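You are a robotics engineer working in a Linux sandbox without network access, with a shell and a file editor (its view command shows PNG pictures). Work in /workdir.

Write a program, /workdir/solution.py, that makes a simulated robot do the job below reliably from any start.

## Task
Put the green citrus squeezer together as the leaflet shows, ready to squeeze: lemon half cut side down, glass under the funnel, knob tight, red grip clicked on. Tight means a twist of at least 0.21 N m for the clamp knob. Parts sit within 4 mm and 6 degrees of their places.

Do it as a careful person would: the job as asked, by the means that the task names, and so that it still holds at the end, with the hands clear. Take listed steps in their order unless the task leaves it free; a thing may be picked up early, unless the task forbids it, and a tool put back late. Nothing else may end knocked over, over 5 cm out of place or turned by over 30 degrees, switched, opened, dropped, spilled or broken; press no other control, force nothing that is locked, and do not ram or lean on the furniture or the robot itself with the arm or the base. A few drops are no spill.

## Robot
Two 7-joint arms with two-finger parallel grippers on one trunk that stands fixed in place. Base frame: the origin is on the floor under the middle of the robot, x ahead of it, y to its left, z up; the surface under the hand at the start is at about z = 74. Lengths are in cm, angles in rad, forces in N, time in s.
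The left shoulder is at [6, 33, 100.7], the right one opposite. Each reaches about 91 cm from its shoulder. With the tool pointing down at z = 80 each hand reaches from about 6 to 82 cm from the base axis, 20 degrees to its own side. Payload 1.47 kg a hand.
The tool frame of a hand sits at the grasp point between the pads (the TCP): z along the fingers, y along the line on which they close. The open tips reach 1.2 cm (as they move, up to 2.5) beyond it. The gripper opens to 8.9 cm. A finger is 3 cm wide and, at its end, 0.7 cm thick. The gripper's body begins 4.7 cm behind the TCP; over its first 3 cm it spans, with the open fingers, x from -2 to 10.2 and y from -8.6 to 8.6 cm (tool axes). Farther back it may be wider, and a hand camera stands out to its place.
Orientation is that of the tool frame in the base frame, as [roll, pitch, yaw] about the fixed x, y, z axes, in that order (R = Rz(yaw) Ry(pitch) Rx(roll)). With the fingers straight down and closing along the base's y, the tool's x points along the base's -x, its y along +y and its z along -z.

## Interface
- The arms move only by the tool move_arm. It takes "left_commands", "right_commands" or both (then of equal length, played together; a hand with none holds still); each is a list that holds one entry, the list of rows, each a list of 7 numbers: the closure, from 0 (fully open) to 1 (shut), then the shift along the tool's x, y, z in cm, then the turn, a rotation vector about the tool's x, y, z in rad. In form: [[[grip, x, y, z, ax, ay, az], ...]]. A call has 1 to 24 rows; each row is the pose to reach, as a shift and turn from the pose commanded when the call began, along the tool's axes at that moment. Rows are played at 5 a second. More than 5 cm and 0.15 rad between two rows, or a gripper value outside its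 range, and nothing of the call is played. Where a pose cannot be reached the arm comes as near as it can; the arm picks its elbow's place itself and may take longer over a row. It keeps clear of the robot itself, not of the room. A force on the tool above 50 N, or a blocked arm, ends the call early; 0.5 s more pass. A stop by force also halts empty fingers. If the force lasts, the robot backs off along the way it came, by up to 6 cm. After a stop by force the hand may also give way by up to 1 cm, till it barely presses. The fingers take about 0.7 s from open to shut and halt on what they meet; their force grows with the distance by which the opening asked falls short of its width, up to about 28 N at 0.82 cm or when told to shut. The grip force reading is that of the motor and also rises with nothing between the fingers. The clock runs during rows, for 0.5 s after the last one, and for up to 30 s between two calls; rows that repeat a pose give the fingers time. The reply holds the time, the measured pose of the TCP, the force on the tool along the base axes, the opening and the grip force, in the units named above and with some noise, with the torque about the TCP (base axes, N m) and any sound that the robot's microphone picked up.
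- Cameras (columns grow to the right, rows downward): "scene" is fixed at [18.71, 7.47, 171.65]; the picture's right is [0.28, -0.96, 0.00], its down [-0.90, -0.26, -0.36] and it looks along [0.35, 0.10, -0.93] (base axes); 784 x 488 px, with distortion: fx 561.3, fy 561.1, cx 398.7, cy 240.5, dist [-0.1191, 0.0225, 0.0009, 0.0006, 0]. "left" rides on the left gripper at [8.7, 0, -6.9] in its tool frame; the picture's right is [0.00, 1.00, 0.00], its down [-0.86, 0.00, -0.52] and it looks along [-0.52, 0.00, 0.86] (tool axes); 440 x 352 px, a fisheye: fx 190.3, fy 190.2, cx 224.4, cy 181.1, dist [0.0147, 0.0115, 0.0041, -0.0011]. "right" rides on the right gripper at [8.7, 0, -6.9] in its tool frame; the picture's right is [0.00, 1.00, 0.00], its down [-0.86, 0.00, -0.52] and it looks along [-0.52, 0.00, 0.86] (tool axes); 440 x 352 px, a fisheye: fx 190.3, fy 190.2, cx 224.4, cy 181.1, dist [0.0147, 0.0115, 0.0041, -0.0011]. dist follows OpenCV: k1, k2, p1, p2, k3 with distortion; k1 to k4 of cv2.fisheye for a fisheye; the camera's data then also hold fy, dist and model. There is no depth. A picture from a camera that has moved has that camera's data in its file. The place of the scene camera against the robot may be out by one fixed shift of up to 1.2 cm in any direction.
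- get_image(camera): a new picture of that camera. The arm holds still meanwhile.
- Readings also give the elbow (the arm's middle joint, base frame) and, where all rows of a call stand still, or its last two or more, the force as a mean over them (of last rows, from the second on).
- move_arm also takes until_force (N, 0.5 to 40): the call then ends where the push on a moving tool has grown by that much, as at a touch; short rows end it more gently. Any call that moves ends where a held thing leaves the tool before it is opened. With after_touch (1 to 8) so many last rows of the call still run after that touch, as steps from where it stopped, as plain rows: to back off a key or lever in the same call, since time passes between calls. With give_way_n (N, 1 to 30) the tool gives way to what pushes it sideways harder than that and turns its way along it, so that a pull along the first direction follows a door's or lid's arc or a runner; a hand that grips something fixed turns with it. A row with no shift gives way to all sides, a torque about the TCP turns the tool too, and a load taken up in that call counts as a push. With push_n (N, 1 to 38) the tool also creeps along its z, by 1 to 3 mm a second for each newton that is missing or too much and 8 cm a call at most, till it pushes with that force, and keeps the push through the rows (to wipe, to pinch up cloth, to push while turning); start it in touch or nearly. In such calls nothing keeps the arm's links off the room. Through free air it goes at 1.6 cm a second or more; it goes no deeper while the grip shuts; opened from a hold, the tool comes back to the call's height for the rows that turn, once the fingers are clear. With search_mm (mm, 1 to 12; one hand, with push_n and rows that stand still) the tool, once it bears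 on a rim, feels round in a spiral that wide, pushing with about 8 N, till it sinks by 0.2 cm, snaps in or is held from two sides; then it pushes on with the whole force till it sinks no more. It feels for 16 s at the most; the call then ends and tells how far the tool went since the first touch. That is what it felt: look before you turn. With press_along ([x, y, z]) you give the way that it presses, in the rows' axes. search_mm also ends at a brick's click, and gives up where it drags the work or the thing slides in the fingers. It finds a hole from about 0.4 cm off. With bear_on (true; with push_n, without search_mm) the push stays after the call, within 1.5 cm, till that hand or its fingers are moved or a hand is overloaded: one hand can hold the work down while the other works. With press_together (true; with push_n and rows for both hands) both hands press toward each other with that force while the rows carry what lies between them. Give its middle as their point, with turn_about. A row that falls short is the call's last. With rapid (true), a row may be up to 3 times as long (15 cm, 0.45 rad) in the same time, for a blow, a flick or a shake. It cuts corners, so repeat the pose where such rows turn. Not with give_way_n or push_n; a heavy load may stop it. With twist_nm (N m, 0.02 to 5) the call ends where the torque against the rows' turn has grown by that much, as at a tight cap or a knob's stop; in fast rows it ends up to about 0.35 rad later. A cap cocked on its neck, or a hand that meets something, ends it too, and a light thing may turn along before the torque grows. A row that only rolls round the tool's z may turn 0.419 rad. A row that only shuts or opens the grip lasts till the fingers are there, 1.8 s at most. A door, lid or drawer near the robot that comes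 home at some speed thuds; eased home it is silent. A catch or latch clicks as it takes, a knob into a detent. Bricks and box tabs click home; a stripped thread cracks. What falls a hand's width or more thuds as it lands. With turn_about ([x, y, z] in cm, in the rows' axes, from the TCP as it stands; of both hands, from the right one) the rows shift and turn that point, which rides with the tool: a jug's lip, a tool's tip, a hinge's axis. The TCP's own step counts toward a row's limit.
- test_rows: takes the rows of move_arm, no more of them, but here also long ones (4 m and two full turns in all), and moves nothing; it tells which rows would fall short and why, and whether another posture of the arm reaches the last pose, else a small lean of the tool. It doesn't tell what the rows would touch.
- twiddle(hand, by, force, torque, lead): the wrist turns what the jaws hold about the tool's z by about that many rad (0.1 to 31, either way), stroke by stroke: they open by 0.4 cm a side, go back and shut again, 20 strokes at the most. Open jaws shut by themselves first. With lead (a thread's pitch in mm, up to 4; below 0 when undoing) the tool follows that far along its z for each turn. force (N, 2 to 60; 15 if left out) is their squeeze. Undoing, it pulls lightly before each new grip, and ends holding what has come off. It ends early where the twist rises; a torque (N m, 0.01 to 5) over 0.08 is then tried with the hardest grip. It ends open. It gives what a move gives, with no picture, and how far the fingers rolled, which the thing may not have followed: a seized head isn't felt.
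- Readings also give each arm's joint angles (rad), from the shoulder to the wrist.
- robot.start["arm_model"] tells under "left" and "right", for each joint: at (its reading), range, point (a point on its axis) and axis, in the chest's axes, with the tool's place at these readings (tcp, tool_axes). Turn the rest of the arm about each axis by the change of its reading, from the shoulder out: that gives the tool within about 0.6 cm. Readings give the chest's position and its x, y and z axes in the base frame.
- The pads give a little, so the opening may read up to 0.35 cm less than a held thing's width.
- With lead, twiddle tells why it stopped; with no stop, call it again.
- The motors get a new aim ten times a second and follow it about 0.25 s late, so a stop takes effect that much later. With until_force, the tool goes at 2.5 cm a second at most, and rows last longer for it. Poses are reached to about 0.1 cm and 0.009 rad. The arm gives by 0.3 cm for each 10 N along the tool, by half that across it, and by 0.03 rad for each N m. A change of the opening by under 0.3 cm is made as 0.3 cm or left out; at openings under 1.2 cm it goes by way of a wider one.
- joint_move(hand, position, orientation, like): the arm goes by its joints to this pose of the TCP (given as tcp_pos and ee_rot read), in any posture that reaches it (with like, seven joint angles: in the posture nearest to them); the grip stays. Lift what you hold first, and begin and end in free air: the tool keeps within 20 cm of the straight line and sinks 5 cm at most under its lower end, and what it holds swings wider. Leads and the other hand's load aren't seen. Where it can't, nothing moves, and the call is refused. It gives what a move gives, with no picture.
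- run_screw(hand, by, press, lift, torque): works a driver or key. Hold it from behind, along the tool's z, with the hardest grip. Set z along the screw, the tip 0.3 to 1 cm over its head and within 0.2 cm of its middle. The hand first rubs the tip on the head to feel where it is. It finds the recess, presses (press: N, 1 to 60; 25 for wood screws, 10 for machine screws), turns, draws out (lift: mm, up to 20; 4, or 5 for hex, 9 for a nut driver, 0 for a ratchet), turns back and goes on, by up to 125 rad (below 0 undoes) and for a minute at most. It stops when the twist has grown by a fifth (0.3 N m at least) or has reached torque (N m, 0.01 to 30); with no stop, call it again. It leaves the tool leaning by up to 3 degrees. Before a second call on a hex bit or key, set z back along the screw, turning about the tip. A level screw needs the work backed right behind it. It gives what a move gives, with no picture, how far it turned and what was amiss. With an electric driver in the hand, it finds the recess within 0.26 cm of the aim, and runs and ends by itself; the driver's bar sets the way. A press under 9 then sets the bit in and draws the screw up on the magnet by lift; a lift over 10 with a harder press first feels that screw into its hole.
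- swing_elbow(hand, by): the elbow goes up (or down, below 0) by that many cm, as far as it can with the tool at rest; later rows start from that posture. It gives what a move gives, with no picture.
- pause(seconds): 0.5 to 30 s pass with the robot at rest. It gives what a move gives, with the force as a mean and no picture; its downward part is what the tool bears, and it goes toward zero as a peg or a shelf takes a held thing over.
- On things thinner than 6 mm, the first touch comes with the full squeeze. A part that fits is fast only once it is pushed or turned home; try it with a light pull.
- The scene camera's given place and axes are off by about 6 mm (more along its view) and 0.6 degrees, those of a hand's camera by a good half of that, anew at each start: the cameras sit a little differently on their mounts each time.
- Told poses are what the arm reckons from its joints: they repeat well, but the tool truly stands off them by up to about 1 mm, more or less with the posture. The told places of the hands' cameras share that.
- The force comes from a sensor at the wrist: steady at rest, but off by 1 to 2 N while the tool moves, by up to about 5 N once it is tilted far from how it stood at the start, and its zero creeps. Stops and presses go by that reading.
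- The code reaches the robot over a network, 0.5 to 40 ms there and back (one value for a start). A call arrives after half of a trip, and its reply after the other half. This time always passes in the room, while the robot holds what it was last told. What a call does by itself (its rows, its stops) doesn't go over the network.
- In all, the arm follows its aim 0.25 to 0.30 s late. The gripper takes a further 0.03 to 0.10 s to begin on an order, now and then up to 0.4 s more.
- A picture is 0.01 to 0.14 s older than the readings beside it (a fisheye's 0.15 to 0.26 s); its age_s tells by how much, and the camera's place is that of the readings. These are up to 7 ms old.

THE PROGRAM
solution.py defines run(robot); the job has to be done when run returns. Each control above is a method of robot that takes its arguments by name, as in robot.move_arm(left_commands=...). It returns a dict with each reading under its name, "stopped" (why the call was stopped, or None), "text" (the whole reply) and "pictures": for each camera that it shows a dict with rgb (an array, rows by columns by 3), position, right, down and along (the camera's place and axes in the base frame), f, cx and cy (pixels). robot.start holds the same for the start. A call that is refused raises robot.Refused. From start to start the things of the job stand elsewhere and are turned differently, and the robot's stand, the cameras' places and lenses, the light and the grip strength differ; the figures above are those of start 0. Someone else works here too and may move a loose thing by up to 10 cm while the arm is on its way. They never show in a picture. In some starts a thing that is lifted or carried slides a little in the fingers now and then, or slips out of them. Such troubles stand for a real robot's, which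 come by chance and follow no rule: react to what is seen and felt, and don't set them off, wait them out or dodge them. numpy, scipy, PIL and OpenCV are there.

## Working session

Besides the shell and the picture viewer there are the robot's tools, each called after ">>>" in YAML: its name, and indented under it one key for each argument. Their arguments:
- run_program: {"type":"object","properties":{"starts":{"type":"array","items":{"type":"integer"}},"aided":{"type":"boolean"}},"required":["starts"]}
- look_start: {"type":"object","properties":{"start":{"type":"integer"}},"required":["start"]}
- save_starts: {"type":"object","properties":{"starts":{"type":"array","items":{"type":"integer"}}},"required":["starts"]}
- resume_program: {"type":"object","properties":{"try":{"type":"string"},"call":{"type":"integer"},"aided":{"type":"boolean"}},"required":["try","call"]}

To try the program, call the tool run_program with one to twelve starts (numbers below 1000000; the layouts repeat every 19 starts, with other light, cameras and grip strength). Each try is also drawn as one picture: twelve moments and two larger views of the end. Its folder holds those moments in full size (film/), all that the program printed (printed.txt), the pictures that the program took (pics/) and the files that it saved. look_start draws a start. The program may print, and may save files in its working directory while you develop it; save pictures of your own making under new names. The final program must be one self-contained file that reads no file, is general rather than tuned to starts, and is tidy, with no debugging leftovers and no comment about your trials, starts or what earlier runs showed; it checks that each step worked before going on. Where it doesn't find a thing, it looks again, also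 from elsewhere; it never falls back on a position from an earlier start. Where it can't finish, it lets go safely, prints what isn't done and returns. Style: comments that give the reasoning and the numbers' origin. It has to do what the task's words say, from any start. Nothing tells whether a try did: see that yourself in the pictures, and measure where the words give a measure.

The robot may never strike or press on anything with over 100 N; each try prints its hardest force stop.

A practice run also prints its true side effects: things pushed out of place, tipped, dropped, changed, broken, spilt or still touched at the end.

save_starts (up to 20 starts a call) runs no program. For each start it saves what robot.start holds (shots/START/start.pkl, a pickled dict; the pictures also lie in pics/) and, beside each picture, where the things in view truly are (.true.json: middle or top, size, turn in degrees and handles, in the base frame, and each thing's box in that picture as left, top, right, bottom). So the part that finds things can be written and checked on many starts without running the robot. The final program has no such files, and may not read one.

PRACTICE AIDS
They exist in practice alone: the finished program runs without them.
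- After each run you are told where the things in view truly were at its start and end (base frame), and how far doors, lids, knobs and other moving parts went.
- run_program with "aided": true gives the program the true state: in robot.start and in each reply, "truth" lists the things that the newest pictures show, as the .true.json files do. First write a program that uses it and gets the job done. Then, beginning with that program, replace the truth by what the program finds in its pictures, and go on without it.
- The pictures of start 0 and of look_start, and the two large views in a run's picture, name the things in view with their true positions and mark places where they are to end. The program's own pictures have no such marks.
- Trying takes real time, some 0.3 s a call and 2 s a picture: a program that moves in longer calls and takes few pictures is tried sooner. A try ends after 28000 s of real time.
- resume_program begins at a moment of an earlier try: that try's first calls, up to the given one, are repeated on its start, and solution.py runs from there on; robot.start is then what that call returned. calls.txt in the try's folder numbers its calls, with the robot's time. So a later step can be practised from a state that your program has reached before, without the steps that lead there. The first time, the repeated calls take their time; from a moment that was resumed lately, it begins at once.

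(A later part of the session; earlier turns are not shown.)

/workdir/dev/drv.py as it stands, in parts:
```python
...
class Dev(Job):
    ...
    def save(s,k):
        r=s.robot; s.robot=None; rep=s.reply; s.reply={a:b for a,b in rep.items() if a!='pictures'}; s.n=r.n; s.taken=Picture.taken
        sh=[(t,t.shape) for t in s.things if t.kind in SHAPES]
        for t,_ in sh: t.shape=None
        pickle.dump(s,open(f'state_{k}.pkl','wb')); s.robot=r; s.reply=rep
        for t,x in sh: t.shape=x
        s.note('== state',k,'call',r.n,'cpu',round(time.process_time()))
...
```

>>> run_program:
  starts: [160,161,162,163,164,165]

```text
start 160: the program ran to its end; ended at 1125 s after 550 calls; force stops 0; side effects: none; picture: runs/098_start160/film.png
truly, at the start (base frame, cm): squeezer stand middle [60.3, -0.8, 85.8], turned -93.0 degrees; drip dish middle [52.9, 32.1, 74.7], turned 157.0 degrees; juice glass middle [72.0, 23.2, 76.8], turned 59.0 degrees; spacer sleeve middle [70.6, -11.2, 76.4], turned -43.0 degrees; spacer sleeve middle [72.1, 3.9, 76.4], turned -179.0 degrees; funnel bracket middle [60.1, 16.0, 74.9], turned -99.0 degrees; juice funnel middle [43.4, 6.1, 76.2], turned -94.0 degrees; round strainer middle [45.0, -7.9, 74.8], turned -81.0 degrees; small lemon half middle [48.7, -32.1, 75.7], turned -119.0 degrees; squeezer head middle [56.7, -14.8, 78.1], turned 114.0 degrees; lever rod middle [69.8, -23.2, 74.7], turned 90.0 degrees; clamp knob middle [44.6, -22.0, 75.0], turned 53.0 degrees; lever grip middle [62.7, -25.3, 75.2], turned -106.0 degrees
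truly, at the end (base frame, cm): squeezer stand middle [60.3, -0.9, 85.8], turned -93.0 degrees; drip dish middle [58.8, -0.7, 76.1], turned 79.0 degrees; juice glass middle [58.8, -0.9, 78.5], turned -34.0 degrees; spacer sleeve middle [65.0, -1.1, 87.8], turned -138.0 degrees; spacer sleeve middle [65.0, -1.2, 81.2], turned 154.0 degrees; funnel bracket middle [60.6, -0.9, 84.5], turned -93.0 degrees; juice funnel middle [58.8, -0.9, 84.4], turned 126.0 degrees; round strainer middle [58.7, -0.9, 86.7], turned 65.0 degrees; small lemon half middle [58.6, -0.6, 87.8], turned -33.0 degrees; squeezer head middle [61.1, -1.5, 94.3], turned -93.0 degrees; lever rod middle [62.4, -4.0, 101.0], turned 88.0 degrees; clamp knob middle [65.0, -1.1, 97.2], turned -19.0 degrees; lever grip middle [64.7, -4.1, 106.8], turned -97.0 degrees; mill paddle middle [45.2, 56.0, 78.7], turned -90.0 degrees; crank knob middle [46.2, 45.5, 75.6], turned -90.0 degrees; thumb nut middle [55.2, 52.0, 74.6], turned -90.0 degrees
The squeezer is ready.

start 161: the program ran to its end; ended at 1319 s after 623 calls; force stops 0; side effects: none; picture: runs/098_start161/film.png
truly, at the start (base frame, cm): squeezer stand middle [52.0, -1.9, 85.8], turned 168.0 degrees; drip dish middle [37.5, -4.0, 74.7], turned -37.0 degrees; juice glass middle [46.8, 13.3, 76.8], turned -68.0 degrees; spacer sleeve middle [62.0, -20.6, 76.4], turned 133.0 degrees; spacer sleeve middle [48.5, 27.6, 76.4], turned -171.0 degrees; funnel bracket middle [67.4, 14.2, 74.9], turned 179.0 degrees; juice funnel middle [67.3, 0.9, 76.2], turned 132.0 degrees; round strainer middle [60.9, -37.3, 74.8], turned 137.0 degrees; small lemon half middle [41.3, -38.1, 75.7], turned 76.0 degrees; squeezer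 head middle [46.9, -26.2, 78.1], turned -66.0 degrees; lever rod middle [70.3, -25.6, 74.7], turned 98.0 degrees; clamp knob middle [40.7, -14.3, 75.0], turned 113.0 degrees; lever grip middle [64.4, -8.2, 75.2], turned -82.0 degrees
truly, at the end (base frame, cm): squeezer stand middle [52.0, -1.9, 85.8], turned 168.0 degrees; drip dish middle [52.4, -0.4, 76.1], turned -50.0 degrees; juice glass middle [52.3, -0.4, 78.5], turned -81.0 degrees; spacer sleeve middle [51.0, -6.5, 81.2], turned 105.0 degrees; spacer sleeve middle [50.9, -6.4, 87.8], turned -153.0 degrees; funnel bracket middle [51.9, -2.2, 84.5], turned 167.0 degrees; juice funnel middle [52.2, -0.4, 84.4], turned 89.0 degrees; round strainer middle [52.3, -0.4, 86.7], turned 173.0 degrees; small lemon half middle [52.3, -0.5, 87.8], turned 108.0 degrees; squeezer head middle [51.3, -2.5, 94.3], turned 167.0 degrees; lever rod middle [48.6, -3.5, 101.0], turned -34.0 degrees; clamp knob middle [51.0, -6.5, 97.2], turned -25.0 degrees; lever grip middle [48.0, -5.7, 106.8], turned 146.0 degrees; crank knob middle [41.2, 40.5, 75.6], turned -90.0 degrees; thumb nut middle [50.2, 47.0, 74.6], turned -90.0 degrees; crown nut middle [50.2, 40.5, 74.8], turned -90.0 degrees
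The squeezer is ready.

start 162: the program ran to its end; ended at 1304 s after 607 calls; force stops 0; side effects: none; picture: runs/098_start162/film.png
truly, at the start (base frame, cm): squeezer stand middle [57.8, -0.5, 85.8], turned -90.0 degrees; drip dish middle [36.9, 18.1, 74.7], turned 149.0 degrees; juice glass middle [36.0, 28.1, 76.8], turned -3.0 degrees; spacer sleeve middle [58.5, 10.1, 76.4], turned -49.0 degrees; spacer sleeve middle [69.3, 12.1, 76.4], turned -23.0 degrees; funnel bracket middle [59.7, 31.5, 74.9], turned -82.0 degrees; juice funnel middle [54.5, 18.6, 76.2], turned 13.0 degrees; round strainer middle [42.4, -12.6, 74.8], turned -180.0 degrees; small lemon half middle [42.4, -24.1, 75.7], turned -34.0 degrees; squeezer head middle [54.1, -17.9, 78.1], turned -111.0 degrees; lever rod middle [68.5, -24.2, 74.7], turned 86.0 degrees; clamp knob middle [55.3, -29.0, 75.0], turned 169.0 degrees; lever grip middle [39.2, -0.2, 75.2], turned 70.0 degrees; crown nut middle [50.2, 45.5, 74.8], turned -90.0 degrees; mill bridge middle [64.2, 50.5, 74.5], turned -90.0 degrees; crank knob middle [41.2, 45.5, 75.6], turned -90.0 degrees
truly, at the end (base frame, cm): squeezer stand middle [57.8, -0.5, 85.8], turned -90.0 degrees; drip dish middle [56.4, -0.5, 76.1], turned -90.0 degrees; juice glass middle [56.3, -0.5, 78.5], turned 147.0 degrees; spacer sleeve middle [62.5, -0.5, 81.2], turned 42.0 degrees; spacer sleeve middle [62.6, -0.5, 87.8], turned 68.0 degrees; funnel bracket middle [58.2, -0.5, 84.5], turned -90.0 degrees; juice funnel middle [56.4, -0.6, 84.4], turned -137.0 degrees; round strainer middle [56.5, -0.6, 86.7], turned -75.0 degrees; small lemon half middle [56.5, -0.6, 87.8], turned 9.0 degrees; squeezer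 head middle [58.7, -1.1, 94.3], turned -90.0 degrees; lever rod middle [60.1, -3.6, 101.0], turned 91.0 degrees; clamp knob middle [62.5, -0.5, 97.2], turned -32.0 degrees; lever grip middle [62.4, -3.6, 106.8], turned -106.0 degrees; mill paddle middle [40.2, 56.0, 78.7], turned -90.0 degrees; crank knob middle [41.2, 45.5, 75.6], turned -90.0 degrees; thumb nut middle [50.2, 52.0, 74.6], turned -90.0 degrees
The squeezer is ready.

start 163: the program ran to its end; ended at 1326 s after 598 calls; force stops 0; side effects: none; picture: runs/098_start163/film.png
truly, at the start (base frame, cm): squeezer stand middle [50.5, 7.8, 85.8], turned -83.0 degrees; drip dish middle [39.5, 20.8, 74.7], turned 75.0 degrees; juice glass middle [36.1, 36.7, 76.8], turned 166.0 degrees; spacer sleeve middle [38.8, -0.8, 76.4], turned 98.0 degrees; spacer sleeve middle [53.2, 29.1, 76.4], turned -43.0 degrees; funnel bracket middle [66.4, 33.7, 74.9], turned 129.0 degrees; juice funnel middle [66.6, 14.4, 76.2], turned 85.0 degrees; round strainer middle [45.7, -6.6, 74.8], turned -94.0 degrees; small lemon half middle [56.6, -21.0, 75.7], turned -48.0 degrees; squeezer head middle [57.8, -9.2, 78.1], turned 122.0 degrees; lever rod middle [66.5, -26.0, 74.7], turned 92.0 degrees; clamp knob middle [45.7, -15.1, 75.0], turned 113.0 degrees; lever grip middle [34.7, -16.0, 75.2], turned -173.0 degrees; crank knob middle [41.2, 50.5, 75.6], turned -90.0 degrees
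truly, at the end (base frame, cm): squeezer stand middle [50.5, 7.8, 85.8], turned -83.0 degrees; drip dish middle [49.0, 7.7, 76.1], turned -173.0 degrees; juice glass middle [49.0, 7.6, 78.5], turned 53.0 degrees; funnel bracket middle [50.8, 7.8, 84.5], turned -84.0 degrees; juice funnel middle [49.1, 7.6, 84.4], turned 92.0 degrees; round strainer middle [49.1, 7.7, 86.7], turned -117.0 degrees; small lemon half middle [49.1, 7.7, 87.8], turned -101.0 degrees; squeezer head middle [51.3, 7.3, 94.3], turned -84.0 degrees; lever rod middle [53.1, 5.1, 101.0], turned 95.0 degrees; clamp knob middle [55.2, 8.3, 97.2], turned 174.0 degrees; lever grip middle [55.4, 5.4, 106.8], turned 93.0 degrees; crank knob middle [41.2, 50.5, 75.6], turned -90.0 degrees; mill paddle middle [40.2, 61.0, 78.7], turned -90.0 degrees; crown nut middle [50.2, 50.5, 74.8], turned -90.0 degrees; thumb nut middle [50.2, 57.0, 74.6], turned -90.0 degrees; thumb nut middle [50.2, 62.5, 74.6], turned -90.0 degrees
The squeezer is ready.

start 164: the program ran to its end; ended at 855 s after 317 calls; force stops 0; side effects: none; picture: runs/098_start164/film.png
truly, at the start (base frame, cm): squeezer stand middle [49.3, -8.6, 85.8], turned -101.0 degrees; drip dish middle [64.7, 0.7, 74.7], turned 78.0 degrees; juice glass middle [43.6, 25.3, 76.8], turned 89.0 degrees; spacer sleeve middle [71.4, 1.7, 76.4], turned -4.0 degrees; spacer sleeve middle [36.8, 25.1, 76.4], turned 135.0 degrees; funnel bracket middle [58.8, 33.7, 74.9], turned -47.0 degrees; juice funnel middle [64.4, 11.5, 76.2], turned 76.0 degrees; round strainer middle [75.8, -26.4, 74.8], turned -128.0 degrees; small lemon half middle [45.5, -30.9, 75.7], turned -66.0 degrees; squeezer head middle [48.2,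 9.4, 78.1], turned 96.0 degrees; lever rod middle [64.0, -26.7, 74.7], turned 128.0 degrees; clamp knob middle [71.8, -34.1, 75.0], turned -87.0 degrees; lever grip middle [70.9, -16.0, 75.2], turned 66.0 degrees; crank knob middle [46.2, 45.5, 75.6], turned -90.0 degrees; crown nut middle [55.2, 45.5, 74.8], turned -90.0 degrees
truly, at the end (base frame, cm): squeezer stand middle [49.3, -8.6, 85.8], turned -101.0 degrees; drip dish middle [47.7, -8.2, 76.1], turned 37.0 degrees; juice glass middle [47.7, -8.2, 78.5], turned 137.0 degrees; spacer sleeve middle [53.9, -9.5, 81.2], turned -16.0 degrees; spacer sleeve middle [36.8, 25.1, 76.4], turned 135.0 degrees; funnel bracket middle [58.8, 33.7, 74.9], turned -47.0 degrees; juice funnel middle [64.4, 11.5, 76.2], turned 76.0 degrees; round strainer middle [75.8, -26.4, 74.8], turned -128.0 degrees; small lemon half middle [45.5, -30.9, 75.7], turned -66.0 degrees; squeezer head middle [48.2, 9.4, 78.1], turned 96.0 degrees; lever rod middle [64.0, -26.7, 74.7], turned 128.0 degrees; clamp knob middle [71.8, -34.1, 75.0], turned -87.0 degrees; lever grip middle [70.9, -16.0, 75.2], turned 66.0 degrees; mill paddle middle [45.2, 56.0, 78.7], turned -90.0 degrees; crank knob middle [46.2, 45.5, 75.6], turned -90.0 degrees; thumb nut middle [55.2, 52.0, 74.6], turned -90.0 degrees
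Stopped: the bracket not where expected.
Not done: bracket not fitted, funnel not fitted, strainer not fitted, lemon not fitted, sleeve not fitted, head not fitted, knob not fitted, rod not fitted, grip not fitted, knob not tight, grip not clicked on

start 165: the program ran to its end; ended at 1247 s after 568 calls; force stops 0; side effects: none; picture: runs/098_start165/film.png
truly, at the start (base frame, cm): squeezer stand middle [56.0, 15.8, 85.8], turned 93.0 degrees; drip dish middle [37.1, 30.5, 74.7], turned 167.0 degrees; juice glass middle [41.5, 45.6, 76.8], turned 123.0 degrees; spacer sleeve middle [68.8, 15.0, 76.4], turned -42.0 degrees; spacer sleeve middle [44.8, 31.2, 76.4], turned 61.0 degrees; funnel bracket middle [66.2, 43.6, 74.9], turned 114.0 degrees; juice funnel middle [63.9, 30.5, 76.2], turned -130.0 degrees; round strainer middle [41.6, 20.3, 74.8], turned -148.0 degrees; small lemon half middle [36.5, -8.6, 75.7], turned 119.0 degrees; squeezer head middle [47.3, -23.8, 78.1], turned 167.0 degrees; lever rod middle [62.2, -3.5, 74.7], turned 103.0 degrees; clamp knob middle [37.9, 0.8, 75.0], turned -112.0 degrees; lever grip middle [69.2, -2.4, 75.2], turned 177.0 degrees
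truly, at the end (base frame, cm): squeezer stand middle [56.0, 15.8, 85.8], turned 93.0 degrees; drip dish middle [57.7, 15.9, 76.1], turned -161.0 degrees; juice glass middle [57.5, 15.8, 78.5], turned -144.0 degrees; spacer sleeve middle [51.3, 15.5, 81.2], turned 155.0 degrees; spacer sleeve middle [51.4, 15.6, 87.8], turned -86.0 degrees; funnel bracket middle [55.7, 15.8, 84.5], turned 93.0 degrees; juice funnel middle [57.6, 15.8, 84.4], turned 173.0 degrees; round strainer middle [57.6, 15.7, 86.7], turned 140.0 degrees; small lemon half middle [57.6, 15.9, 87.8], turned 119.0 degrees; squeezer head middle [55.2, 16.3, 94.3], turned 93.0 degrees; lever rod middle [53.6, 18.7, 101.0], turned 115.0 degrees; clamp knob middle [51.3, 15.6, 97.2], turned -109.0 degrees; lever grip middle [51.3, 18.5, 106.8], turned -64.0 degrees; crank knob middle [41.2, 60.5, 75.6], turned -90.0 degrees; crown nut middle [50.2, 60.5, 74.8], turned -90.0 degrees; mill paddle middle [40.2, 71.0, 78.7], turned -90.0 degrees
The squeezer is ready.
```

```bash
cd /workdir; cmp solution.py dev/safe6.py && echo same; ls runs/098_start164/ runs/098_start164/pics | tr '\n' ' ' | cut -c1-3000; echo; grep -n get_image runs/098_start164/calls.txt | awk '{print $1,$2}' | cut -d: -f2 | tr '\n' ';'
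```

```text
same
runs/098_start164/: calls.txt film film.png pics printed.txt solution.py  runs/098_start164/pics: 000_left.json 000_left.png 000_right.json 000_right.png 000_scene.json 000_scene.png 014_left.json 014_left.png 017_left.json 017_left.png 021_right.json 021_right.png 023_right.json 023_right.png 026_right.json 026_right.png 028_right.json 028_right.png 034_right.json 034_right.png 036_right.json 036_right.png 043_left.json 043_left.png 046_left.json 046_left.png 052_left.json 052_left.png 054_left.json 054_left.png 061_right.json 061_right.png 064_right.json 064_right.png 066_right.json 066_right.png 068_right.json 068_right.png 071_right.json 071_right.png 073_right.json 073_right.png 078_left.json 078_left.png 082_left.json 082_left.png 084_left.json 084_left.png 087_left.json 087_left.png 091_left.json 091_left.png 097_left.json 097_left.png 100_left.json 100_left.png 103_left.json 103_left.png 115_left.json 115_left.png 118_left.json 118_left.png 124_left.json 124_left.png 126_left.json 126_left.png 130_left.json 130_left.png 136_left.json 136_left.png 140_left.json 140_left.png 146_left.json 146_left.png 148_left.json 148_left.png 151_left.json 151_left.png 161_left.json 161_left.png 164_left.json 164_left.png 167_left.json 167_left.png 170_left.json 170_left.png 172_left.json 172_left.png 175_left.json 175_left.png 177_left.json 177_left.png 181_right.json 181_right.png 183_right.json 183_right.png 187_left.json 187_left.png 190_left.json 190_left.png 192_left.json 192_left.png 195_left.json 195_left.png 198_left.json 198_left.png 200_left.json 200_left.png 203_right.json 203_right.png 205_right.json 205_right.png 210_left.json 210_left.png 212_left.json 212_left.png 215_left.json 215_left.png 217_left.json 217_left.png 220_left.json 220_left.png 222_left.json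 222_left.png 226_right.json 226_right.png 229_right.json 229_right.png 233_left.json 233_left.png 235_left.json 235_left.png 238_left.json 238_left.png 240_left.json 240_left.png 243_left.json 243_left.png 245_left.json 245_left.png 248_right.json 248_right.png 250_right.json 250_right.png 255_left.json 255_left.png 257_left.json 257_left.png 259_left.json 259_left.png 262_left.json 262_left.png 265_left.json 265_left.png 267_left.json 267_left.png 271_right.json 271_right.png 273_right.json 273_right.png 278_left.json 278_left.png 280_left.json 280_left.png 282_left.json 282_left.png 284_left.json 284_left.png 287_left.json 287_left.png 290_left.json 290_left.png 293_right.json 293_right.png 295_right.json 295_right.png 299_left.json 299_left.png 301_left.json 301_left.png 304_left.json 304_left.png 306_left.json 306_left.png 309_left.json 309_left.png 311_left.json 311_left.png 315_right.json 315_right.png 317_right.json 317_right.png 322_left.json 322_left.png 324_left.json 324_left.png 326_left.json 326_left.png 328_left.json 328_left.png 331_left.json 331_left.png 333_left.json 333_left.png 337_right.json 337_right.png 339_right.json 339_right.png 343_left.json 343_left.png 345_lef

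10 25.0;12 28.1;15 34.1;17 37.1;19 41.0;21 45.4;25 57.5;27 60.9;32 76.3;34 81.3;38 93.5;40 96.8;45 139.0;47 142.5;49 145.9;51 149.4;53 155.1;55 160.3;59 172.3;62 181.9;64 184.8;66 188.2;69 216.5;75 226.1;77 227.9;80 237.4;91 248.7;93 255.4;99 265.0;101 266.8;104 273.9;110 281.6;113 289.5;119 298.5;121 300.4;123 304.9;132 328.7;135 338.9;137 342.3;139 360.7;141 364.1;144 371.7;146 374.7;149 381.5;151 384.5;155 398.4;157 401.8;159 420.0;161 423.2;164 430.8;166 433.8;169 439.8;171 442.9;175 457.6;177 461.0;179 478.8;181 482.2;184 489.8;186 492.8;190 501.2;192 504.3;196 519.1;198 522.5;200 541.5;202 544.7;205 552.3;207 555.3;210 562.1;212 565.2;216 580.1;218 583.5;220 598.2;222 601.6;225 609.2;227 612.2;231 620.1;233 624.0;237 638.0;239 641.4;241 656.4;243 659.8;246 667.4;248 670.4;251 676.4;253 679.5;257 694.2;259 697.6;261 706.5;263 709.9;266 717.4;268 720.5;272 729.0;274 732.1;278 746.1;280 749.8;282 765.9;284 769.3;287 776.9;289 779.9;292 785.9;294 789.0;298 803.0;300 806.4;302 823.0;304 826.4;307 834.0;309 837.0;313 844.7;315 847.8;
```

View /workdir/runs/098_start164/film.png

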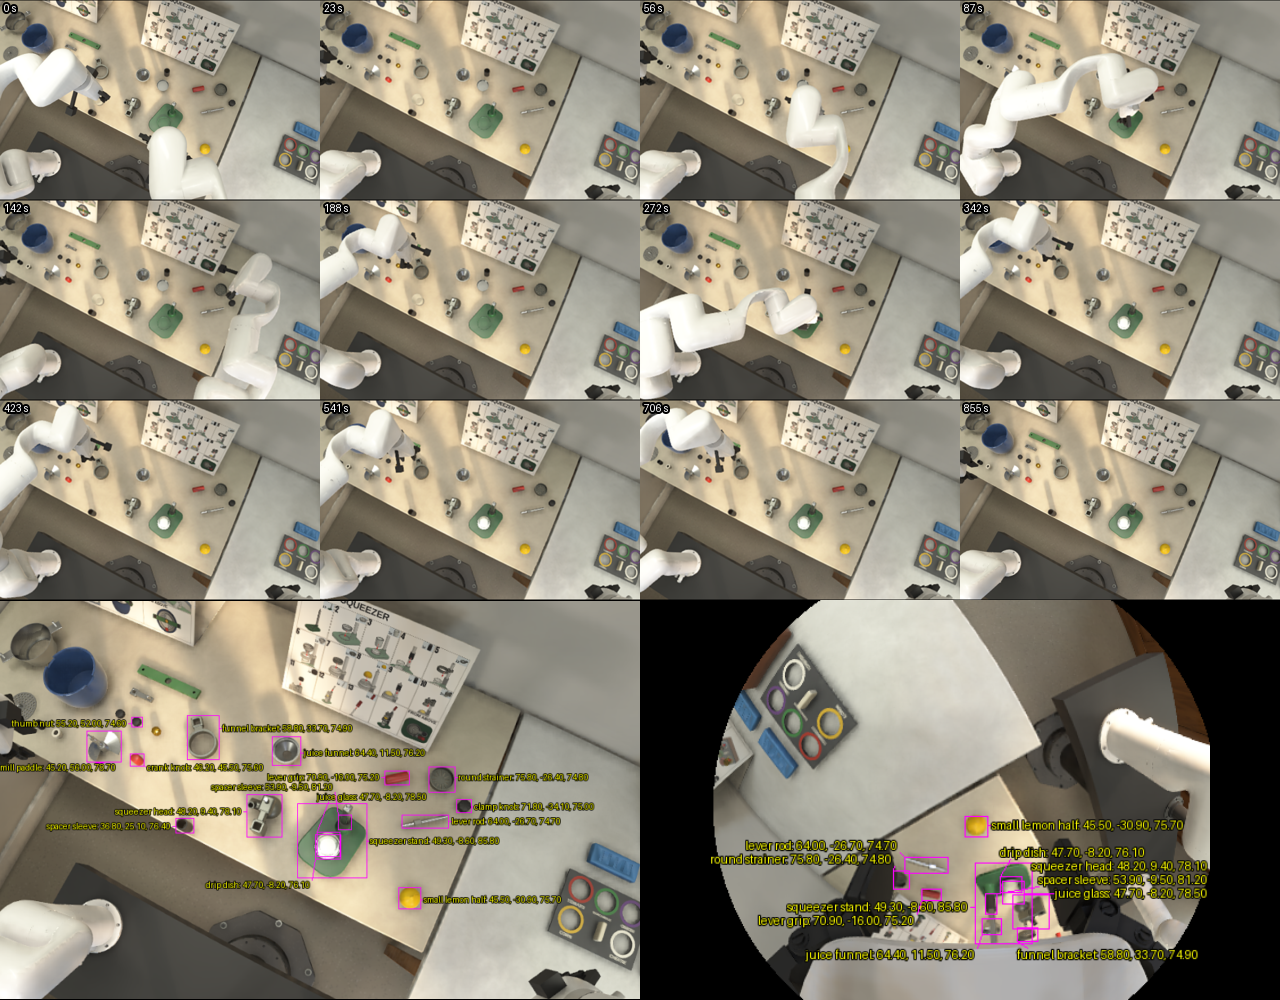

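```bash
cd /workdir && python3 - <<'E'
from PIL import Image
n=['161','164','187','210','233','255']
W=Image.new('RGB',(440*3,352*2))
for i,k in enumerate(n): W.paste(Image.open(f'runs/098_start164/pics/{k}_left.png'),(440*(i%3),352*(i//3)))
W.save('/tmp/h164.png')
E
cat runs/098_start164/pics/161_left.json | tr -d ' \n' | cut -c1-700; echo; cat src/40_vision.py
```

```text
{"position":[57.03,5.79,86.84],"right":[0.9793,-0.2022,-0.0078],"down":[-0.0532,-0.294,0.9543],"along":[-0.1953,-0.9341,-0.2987],"f":190.3,"cx":224.4,"cy":181.1,"fy":190.2,"dist":[0.0147,0.0115,0.0041,-0.0011],"model":"fisheye","age_s":0.199}



# ---------------------------------------------------------------- seeing
# A thing is measured by laying its outline over pictures and moving it until
# the outline sits on the pictures' edges.

class Camera:
    def __init__(self, name):
        self.name = name
        self.fix = np.eye(4)  # where the camera truly sits, seen from its told pose


class Picture:
    def __init__(self, data, camera, tools, gaps, arms):
        self.camera, self.data, self.gaps, self.arms = camera, data, dict(gaps), arms
        axes = np.array([data["right"], data["down"], data["along"]]).T
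        self.told = pose(data["position"], Rotation.from_matrix(axes).as_matrix())
        self.tools = {**tools, camera.name: self.told @ inv(CAMERA_MOUNT)}
        self.rgb, self.loads = np.asarray(data["rgb"]), []

    @property
    def frame(self):
        return self.told @ self.camera.fix

    @property
    @lru_cache(10)
    def slopes(self):
        """The smoothed picture and its change per pixel along the columns and the rows."""
        smooth = cv2.GaussianBlur(self.rgb.astype(np.float32), (0, 0), 0.6)
        return smooth, cv2.Scharr(smooth, -1, 1, 0) / 32, cv2.Scharr(smooth, -1, 0, 1) / 32

    def pixels(self, c):
        """Pixels of points given in the camera's own axes, by OpenCV's fisheye model."""
        d, r = self.data, np.hypot(c[..., 0], c[..., 1]) + 1e-9
        t = np.arctan2(r, c[..., 2])
        scale = t * np.polyval([*d["dist"][3::-1], 1], np.minimum(t * t, 2)) / r
        return np.stack([d["f"] * c[..., 0] * scale + d["cx"], d["fy"] * c[..., 1] * scale + d["cy"]], -1)

    def project(self, points):
        return self.pixels(apply(inv(self.frame), points))

    def inside(self, uv, border=3):
        rows, columns = self.rgb.shape[:2]
        framed = (np.abs(uv - (columns / 2, rows / 2)) < (columns / 2 - border, rows / 2 - border)).all(-1)
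        radius = np.linalg.norm(uv - (self.data["cx"], self.data["cy"]), axis=-1)
        return framed & (radius < 1.12 * self.data["f"] - border)  # the lens lights a circle only

    def placed(self, thing):
        return thing.pose if thing.carrier is None else self.tools[thing.carrier] @ thing.pose

    def hidden(self, points, things=(), fingers=True):
        """Which points (base frame) lie behind other things or behind the robot."""
        eye = self.frame[:3, 3]
        covers = [(t.shape, self.placed(t)) for t in things]
        if fingers:
            covers += [(hand_shape(round(self.gaps[h], 1)), self.tools[h]) for h in HANDS]
        out = np.zeros(len(points), bool)
        for shape, at in covers:
            back = inv(at)
            out |= shape.hides(apply(back, points), apply(back, eye), -0.06)
        for middle, radius in ((b[:3], b[3]) for b in self.arms[other(self.camera.name)] if b[3] > 2):
            rays = eye - points
            t = np.clip(((middle - points) * rays).sum(1) / (rays * rays).sum(1), 0, 1)
            out |= np.linalg.norm(points + t[:, None] * rays - middle, axis=1) < radius
        return out

    def sample(self, image, uv):
        uv = uv.astype(np.float32)
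        return cv2.remap(image, uv[..., 0], uv[..., 1], cv2.INTER_LINEAR, borderMode=cv2.BORDER_REPLICATE)

    def edges_across(self, uv, normals, reach):
        """Edges met along each normal: offsets in half pixels, their quality (0 to 1) and their exact offsets."""
        steps = np.arange(-np.ceil(reach) - 2, np.ceil(reach) + 2.1, 0.5)
        tangents = np.c_[-normals[:, 1], normals[:, 0]]
        line = uv[:, None] + steps[:, None] * normals[:, None]
        smooth, dx, dy = (sum(self.sample(image, line + k * tangents[:, None]) for k in (-1.3, 0, 1.3)) / 3
                          for image in self.slopes)
        nx, ny = normals.T[:, :, None, None]
        across, along = np.linalg.norm(dx * nx + dy * ny, axis=2), np.linalg.norm(dy * nx - dx * ny, axis=2)
        before, after = np.roll(across, 1, 1), np.roll(across, -1, 1)
        peak = (across > before) & (across >= after)
        peak[:, [0, -1]] = False
        # An edge counts by its contrast over the grain, by running the right way,
        # and less beside a stronger one, where sharpening draws a false edge.
        quality = across ** 2 / (across ** 2 + (1.5 + 0.015 * smooth.mean(2)) ** 2)
        quality *= (across ** 2 / (across ** 2 + along ** 2 + 1e-6)) ** 2
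        quality *= np.sqrt(across / (ndimage.maximum_filter1d(across, 11, axis=1) + 1e-6))
        exact = steps + 0.25 * np.clip((before - after) / (before - 2 * across + after - 1e-6), -2, 2)
        return steps, quality * peak, exact


class Sighting:
    """The visible outline of one thing in one picture, and how it moves with the thing and the camera."""

    def __init__(self, thing, picture, others):
        self.thing, self.picture = thing, picture
        at = picture.placed(thing)
        points, tangents, weights = thing.shape.outline(apply(inv(at), picture.frame[:3, 3]))
        world = apply(at, points)
        uv = picture.project(world)
        drawn = (picture.project(world + 0.01 * tangents @ at[:3, :3].T) - uv) / 0.01
        keep = picture.inside(uv) & ~picture.hidden(world, [t for t in others if t is not thing], thing.kind != "hand")
        self.points, self.uv = points[keep], uv[keep]
        self.normals = unit(np.c_[-drawn[keep, 1], drawn[keep, 0]])
        # Points that crowd within two pixels of each other share their evidence.
        self.weights = weights[keep] * np.minimum(1, np.linalg.norm(drawn[keep], axis=1) * thing.shape.step / 2)

    def linearised(self, pivot):
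        """Pixels now, and their change along the normals with small moves of thing (about pivot) and camera."""
        picture, thing = self.picture, self.thing
        view = inv(picture.frame) @ picture.placed(thing) @ inv(thing.pose) @ pivot
        local = apply(inv(pivot) @ thing.pose, self.points)
        c = apply(view, local)
        uv = picture.pixels(c)
        rate = np.stack([((picture.pixels(c + 1e-3 * e) - uv) * self.normals).sum(1) / 1e-3 for e in np.eye(3)], 1)
        turned = rate @ view[:3, :3]
        return uv, np.c_[turned, np.cross(local, turned)], -np.c_[rate, np.cross(c, rate)]


class Unknown:
    """A thing whose pose is in doubt by sigma (three shifts, three turns) along the axes of pivot."""

    def __init__(self, thing, sigma, pivot=None):
        self.thing, self.start = thing, thing.pose.copy()
        self.sigma = np.maximum(np.array(sigma, float), 1e-5)
        self.pivot = pose(thing.middle) if pivot is None else pivot
        self.x = np.zeros(6)

    def move(self, by):
        self.x = self.x + by
        self.thing.pose = self.pivot @ pose(self.x[:3], self.x[3:]) @ inv(self.pivot) @ self.start

    @property
    def moved_pivot(self):
        return self.pivot @ pose(self.x[:3])


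def sightings(thing, pictures, others):
    found = [Sighting(thing, picture, others) for picture in pictures
             if thing.kind != "hand" or picture.camera.name == thing.carrier]
    return [s for s in found if len(s.points) >= 6]


def support(thing, pictures, others, tolerance=0.8):
    """The share of the visible outline that lies on edges, and how much outline is visible."""
    hit = total = 0.0
    for s in sightings(thing, pictures, others):
        _, quality, exact = s.picture.edges_across(s.uv, s.normals, 2)
        hit += s.weights @ (quality * np.exp(-0.5 * (exact / tolerance) ** 2)).max(1)
        total += s.weights.sum()
    return hit / (total + 1e-6), total


def hunt(unknown, pictures, others, scale=1.0):
    """Try many poses within the doubt and take the one whose outline meets most edges."""
    sigma, tables = unknown.sigma * scale, []
    for s in sightings(unknown.thing, pictures, others):
        every = slice(None, None, 1 + len(s.points) // 160)
        rate = s.linearised(unknown.moved_pivot)[1][every]
        reach = min(24.0, 2 + 2.2 * np.linalg.norm(rate * sigma, axis=1).max())
        steps, quality, _ = s.picture.edges_across(s.uv[every], s.normals[every], reach)
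        tables.append((rate, steps, quality * (s.weights[every] * every.step)[:, None], reach))
    if not tables:
        return
    draws = np.random.default_rng(0).normal(size=(700, 6))
    draws[0] = 0
    seeds = np.zeros((1, 6))
    for spread in (1.1, 0.4, 0.15):
        moves = (seeds[:, None] + draws[:700 // len(seeds)] * sigma * spread).reshape(-1, 6)
        score = np.zeros(len(moves))
        for rate, steps, quality, reach in tables:
            blur = 2 * max(0.7, reach * spread / 12)  # in half pixels
            kernel = np.exp(-0.5 * (np.arange(-int(3 * blur), int(3 * blur) + 1) / blur) ** 2)
            near = ndimage.grey_dilation(np.log(quality + 1e-6), structure=np.log(kernel)[None], mode="nearest")
            index = np.clip(np.rint((moves @ rate.T - steps[0]) * 2).astype(int), 0, len(steps) - 1)
            score += np.exp(near)[np.arange(len(rate)), index].sum(1)
        score *= 1 - 0.004 * (((moves + unknown.x) / unknown.sigma) ** 2).sum(1)
        seeds = moves[np.argsort(-score)[:7]]
    unknown.move(seeds[0])


def nearest_edges(sighting, uv, width):
    """Offsets to the edges that lie within about width pixels of the outline, and how much each counts."""
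    _, quality, exact = sighting.picture.edges_across(uv, sighting.normals, 2 * width)
    liking = quality * np.exp(-0.5 * (exact / width) ** 2)
    return exact[np.arange(len(uv)), liking.argmax(1)], sighting.weights * liking.max(1)


def own_fit(sighting, uv, width):
    """Offsets to where the outline was found in this picture alone; far-off finds count less."""
    offset = ((sighting.uv - uv) * sighting.normals).sum(1)
    return offset, sighting.weights / (1 + np.mean(offset ** 2) / width ** 2) ** 2


def adjust(unknowns, cameras, seen, match, width):
    """One least-squares step for several things at once and for the cameras' mounts; returns their covariance."""
    # The mounts are told to be off by about 3 mm (more along the view) and 0.35 degrees.
    doubts = [u.sigma for u in unknowns] + [np.array([0.3, 0.3, 0.5, 0.007, 0.007, 0.007])] * len(cameras)
    state = [u.x for u in unknowns] + [np.r_[c.fix[:3, 3], rotvec(c.fix[:3, :3])] for c in cameras]
    normal = np.diag(np.concatenate(doubts) ** -2.0)
    pull = -normal @ np.concatenate(state)
    for i, s in seen:
        uv, rate, by_camera = s.linearised(unknowns[i].moved_pivot)
        offset, weight = match(s, uv, width)
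        columns = np.arange(6 * i, 6 * i + 6)
        if s.picture.camera in cameras:
            j = 6 * (len(unknowns) + cameras.index(s.picture.camera))
            columns, rate = np.r_[columns, j:j + 6], np.c_[rate, by_camera]
        normal[np.ix_(columns, columns)] += rate.T @ (rate * weight[:, None])
        pull[columns] += rate.T @ (weight * offset)
    step = np.linalg.solve(normal, pull).reshape(-1, 6)
    for u, by in zip(unknowns, step):
        u.move(by)
    for camera, by in zip(cameras, step[len(unknowns):]):
        camera.fix = camera.fix @ pose(by[:3], by[3:])
    return np.linalg.inv(normal)


def polish(unknowns, pictures, others, cameras=(), widths=(1.6, 1.1, 0.8, 0.7)):
    for k, width in enumerate(widths):
        if k % 2 == 0:
            seen = [(i, s) for i, u in enumerate(unknowns) for s in sightings(u.thing, pictures, others)]
        covariance = adjust(unknowns, cameras, seen, nearest_edges, width)
    return covariance


def calibrate(unknowns, pictures, others, cameras, doubt):
    """Find each outline in each picture by itself, then move things and mounts until all the finds agree."""
    seen = []
    for (i, u), picture in product(enumerate(unknowns), pictures):
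        kept = u.thing.pose
        free = Unknown(u.thing, (doubt, doubt, doubt, 0.015, 0.015, 0.03))
        if sightings(u.thing, [picture], others) and measure(free, [picture], others) > 0.4:
            seen += [(i, s) for s in sightings(u.thing, [picture], others)]
        u.thing.pose = kept
    for width in (12, 6, 3, 2, 1.2, 0.8):
        adjust(unknowns, cameras, seen, own_fit, width)
    polish(unknowns, pictures, others, cameras, (1.3, 1.1, 0.9, 0.8, 0.7, 0.7))


def measure(unknown, pictures, others):
    """Find a thing within its doubt; returns the support for the pose that it then has."""
    hunt(unknown, pictures, others)
    hunt(unknown, pictures, others, 0.3)
    polish([unknown], pictures, others)
    return support(unknown.thing, pictures, others)[0]


def may_lean(thing):
    """A fallen head is large enough to lie on a neighbour, and has edges enough to tell how it does."""
    return thing.kind == "head" and thing.pose[2, 2] < 0.9


def afloat(thing, shift, turn):
    return Unknown(thing, (shift, shift, shift, turn, turn, turn))


def measure_afloat(thing, pictures, others):
    """Find a thing whose height and lean are in doubt too."""
    measure(afloat(thing, 0.4, 0.13), pictures, others)
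    return measure(afloat(thing, 0.2, 0.06), pictures, others)


def on_table(thing, shift, turn):
    """The doubt of a thing that rests on the table: the told heights are good to about 1 mm."""
    if may_lean(thing):
        return afloat(thing, shift, turn)
    return Unknown(thing, (shift, shift, 0.04, 0, 0, 0 if spins(thing.kind, thing.pose) else turn))


def open_fingers(hand):
    """The open fingers as a landmark: they tie a camera's mount to its tool."""
    fingers = Thing("hand", np.eye(4), hand, hand_shape(round(FULL_GAP, 1)))
    return Unknown(fingers, (0.04, 0.02, 0.04, 0, 0, 0), np.eye(4))
```

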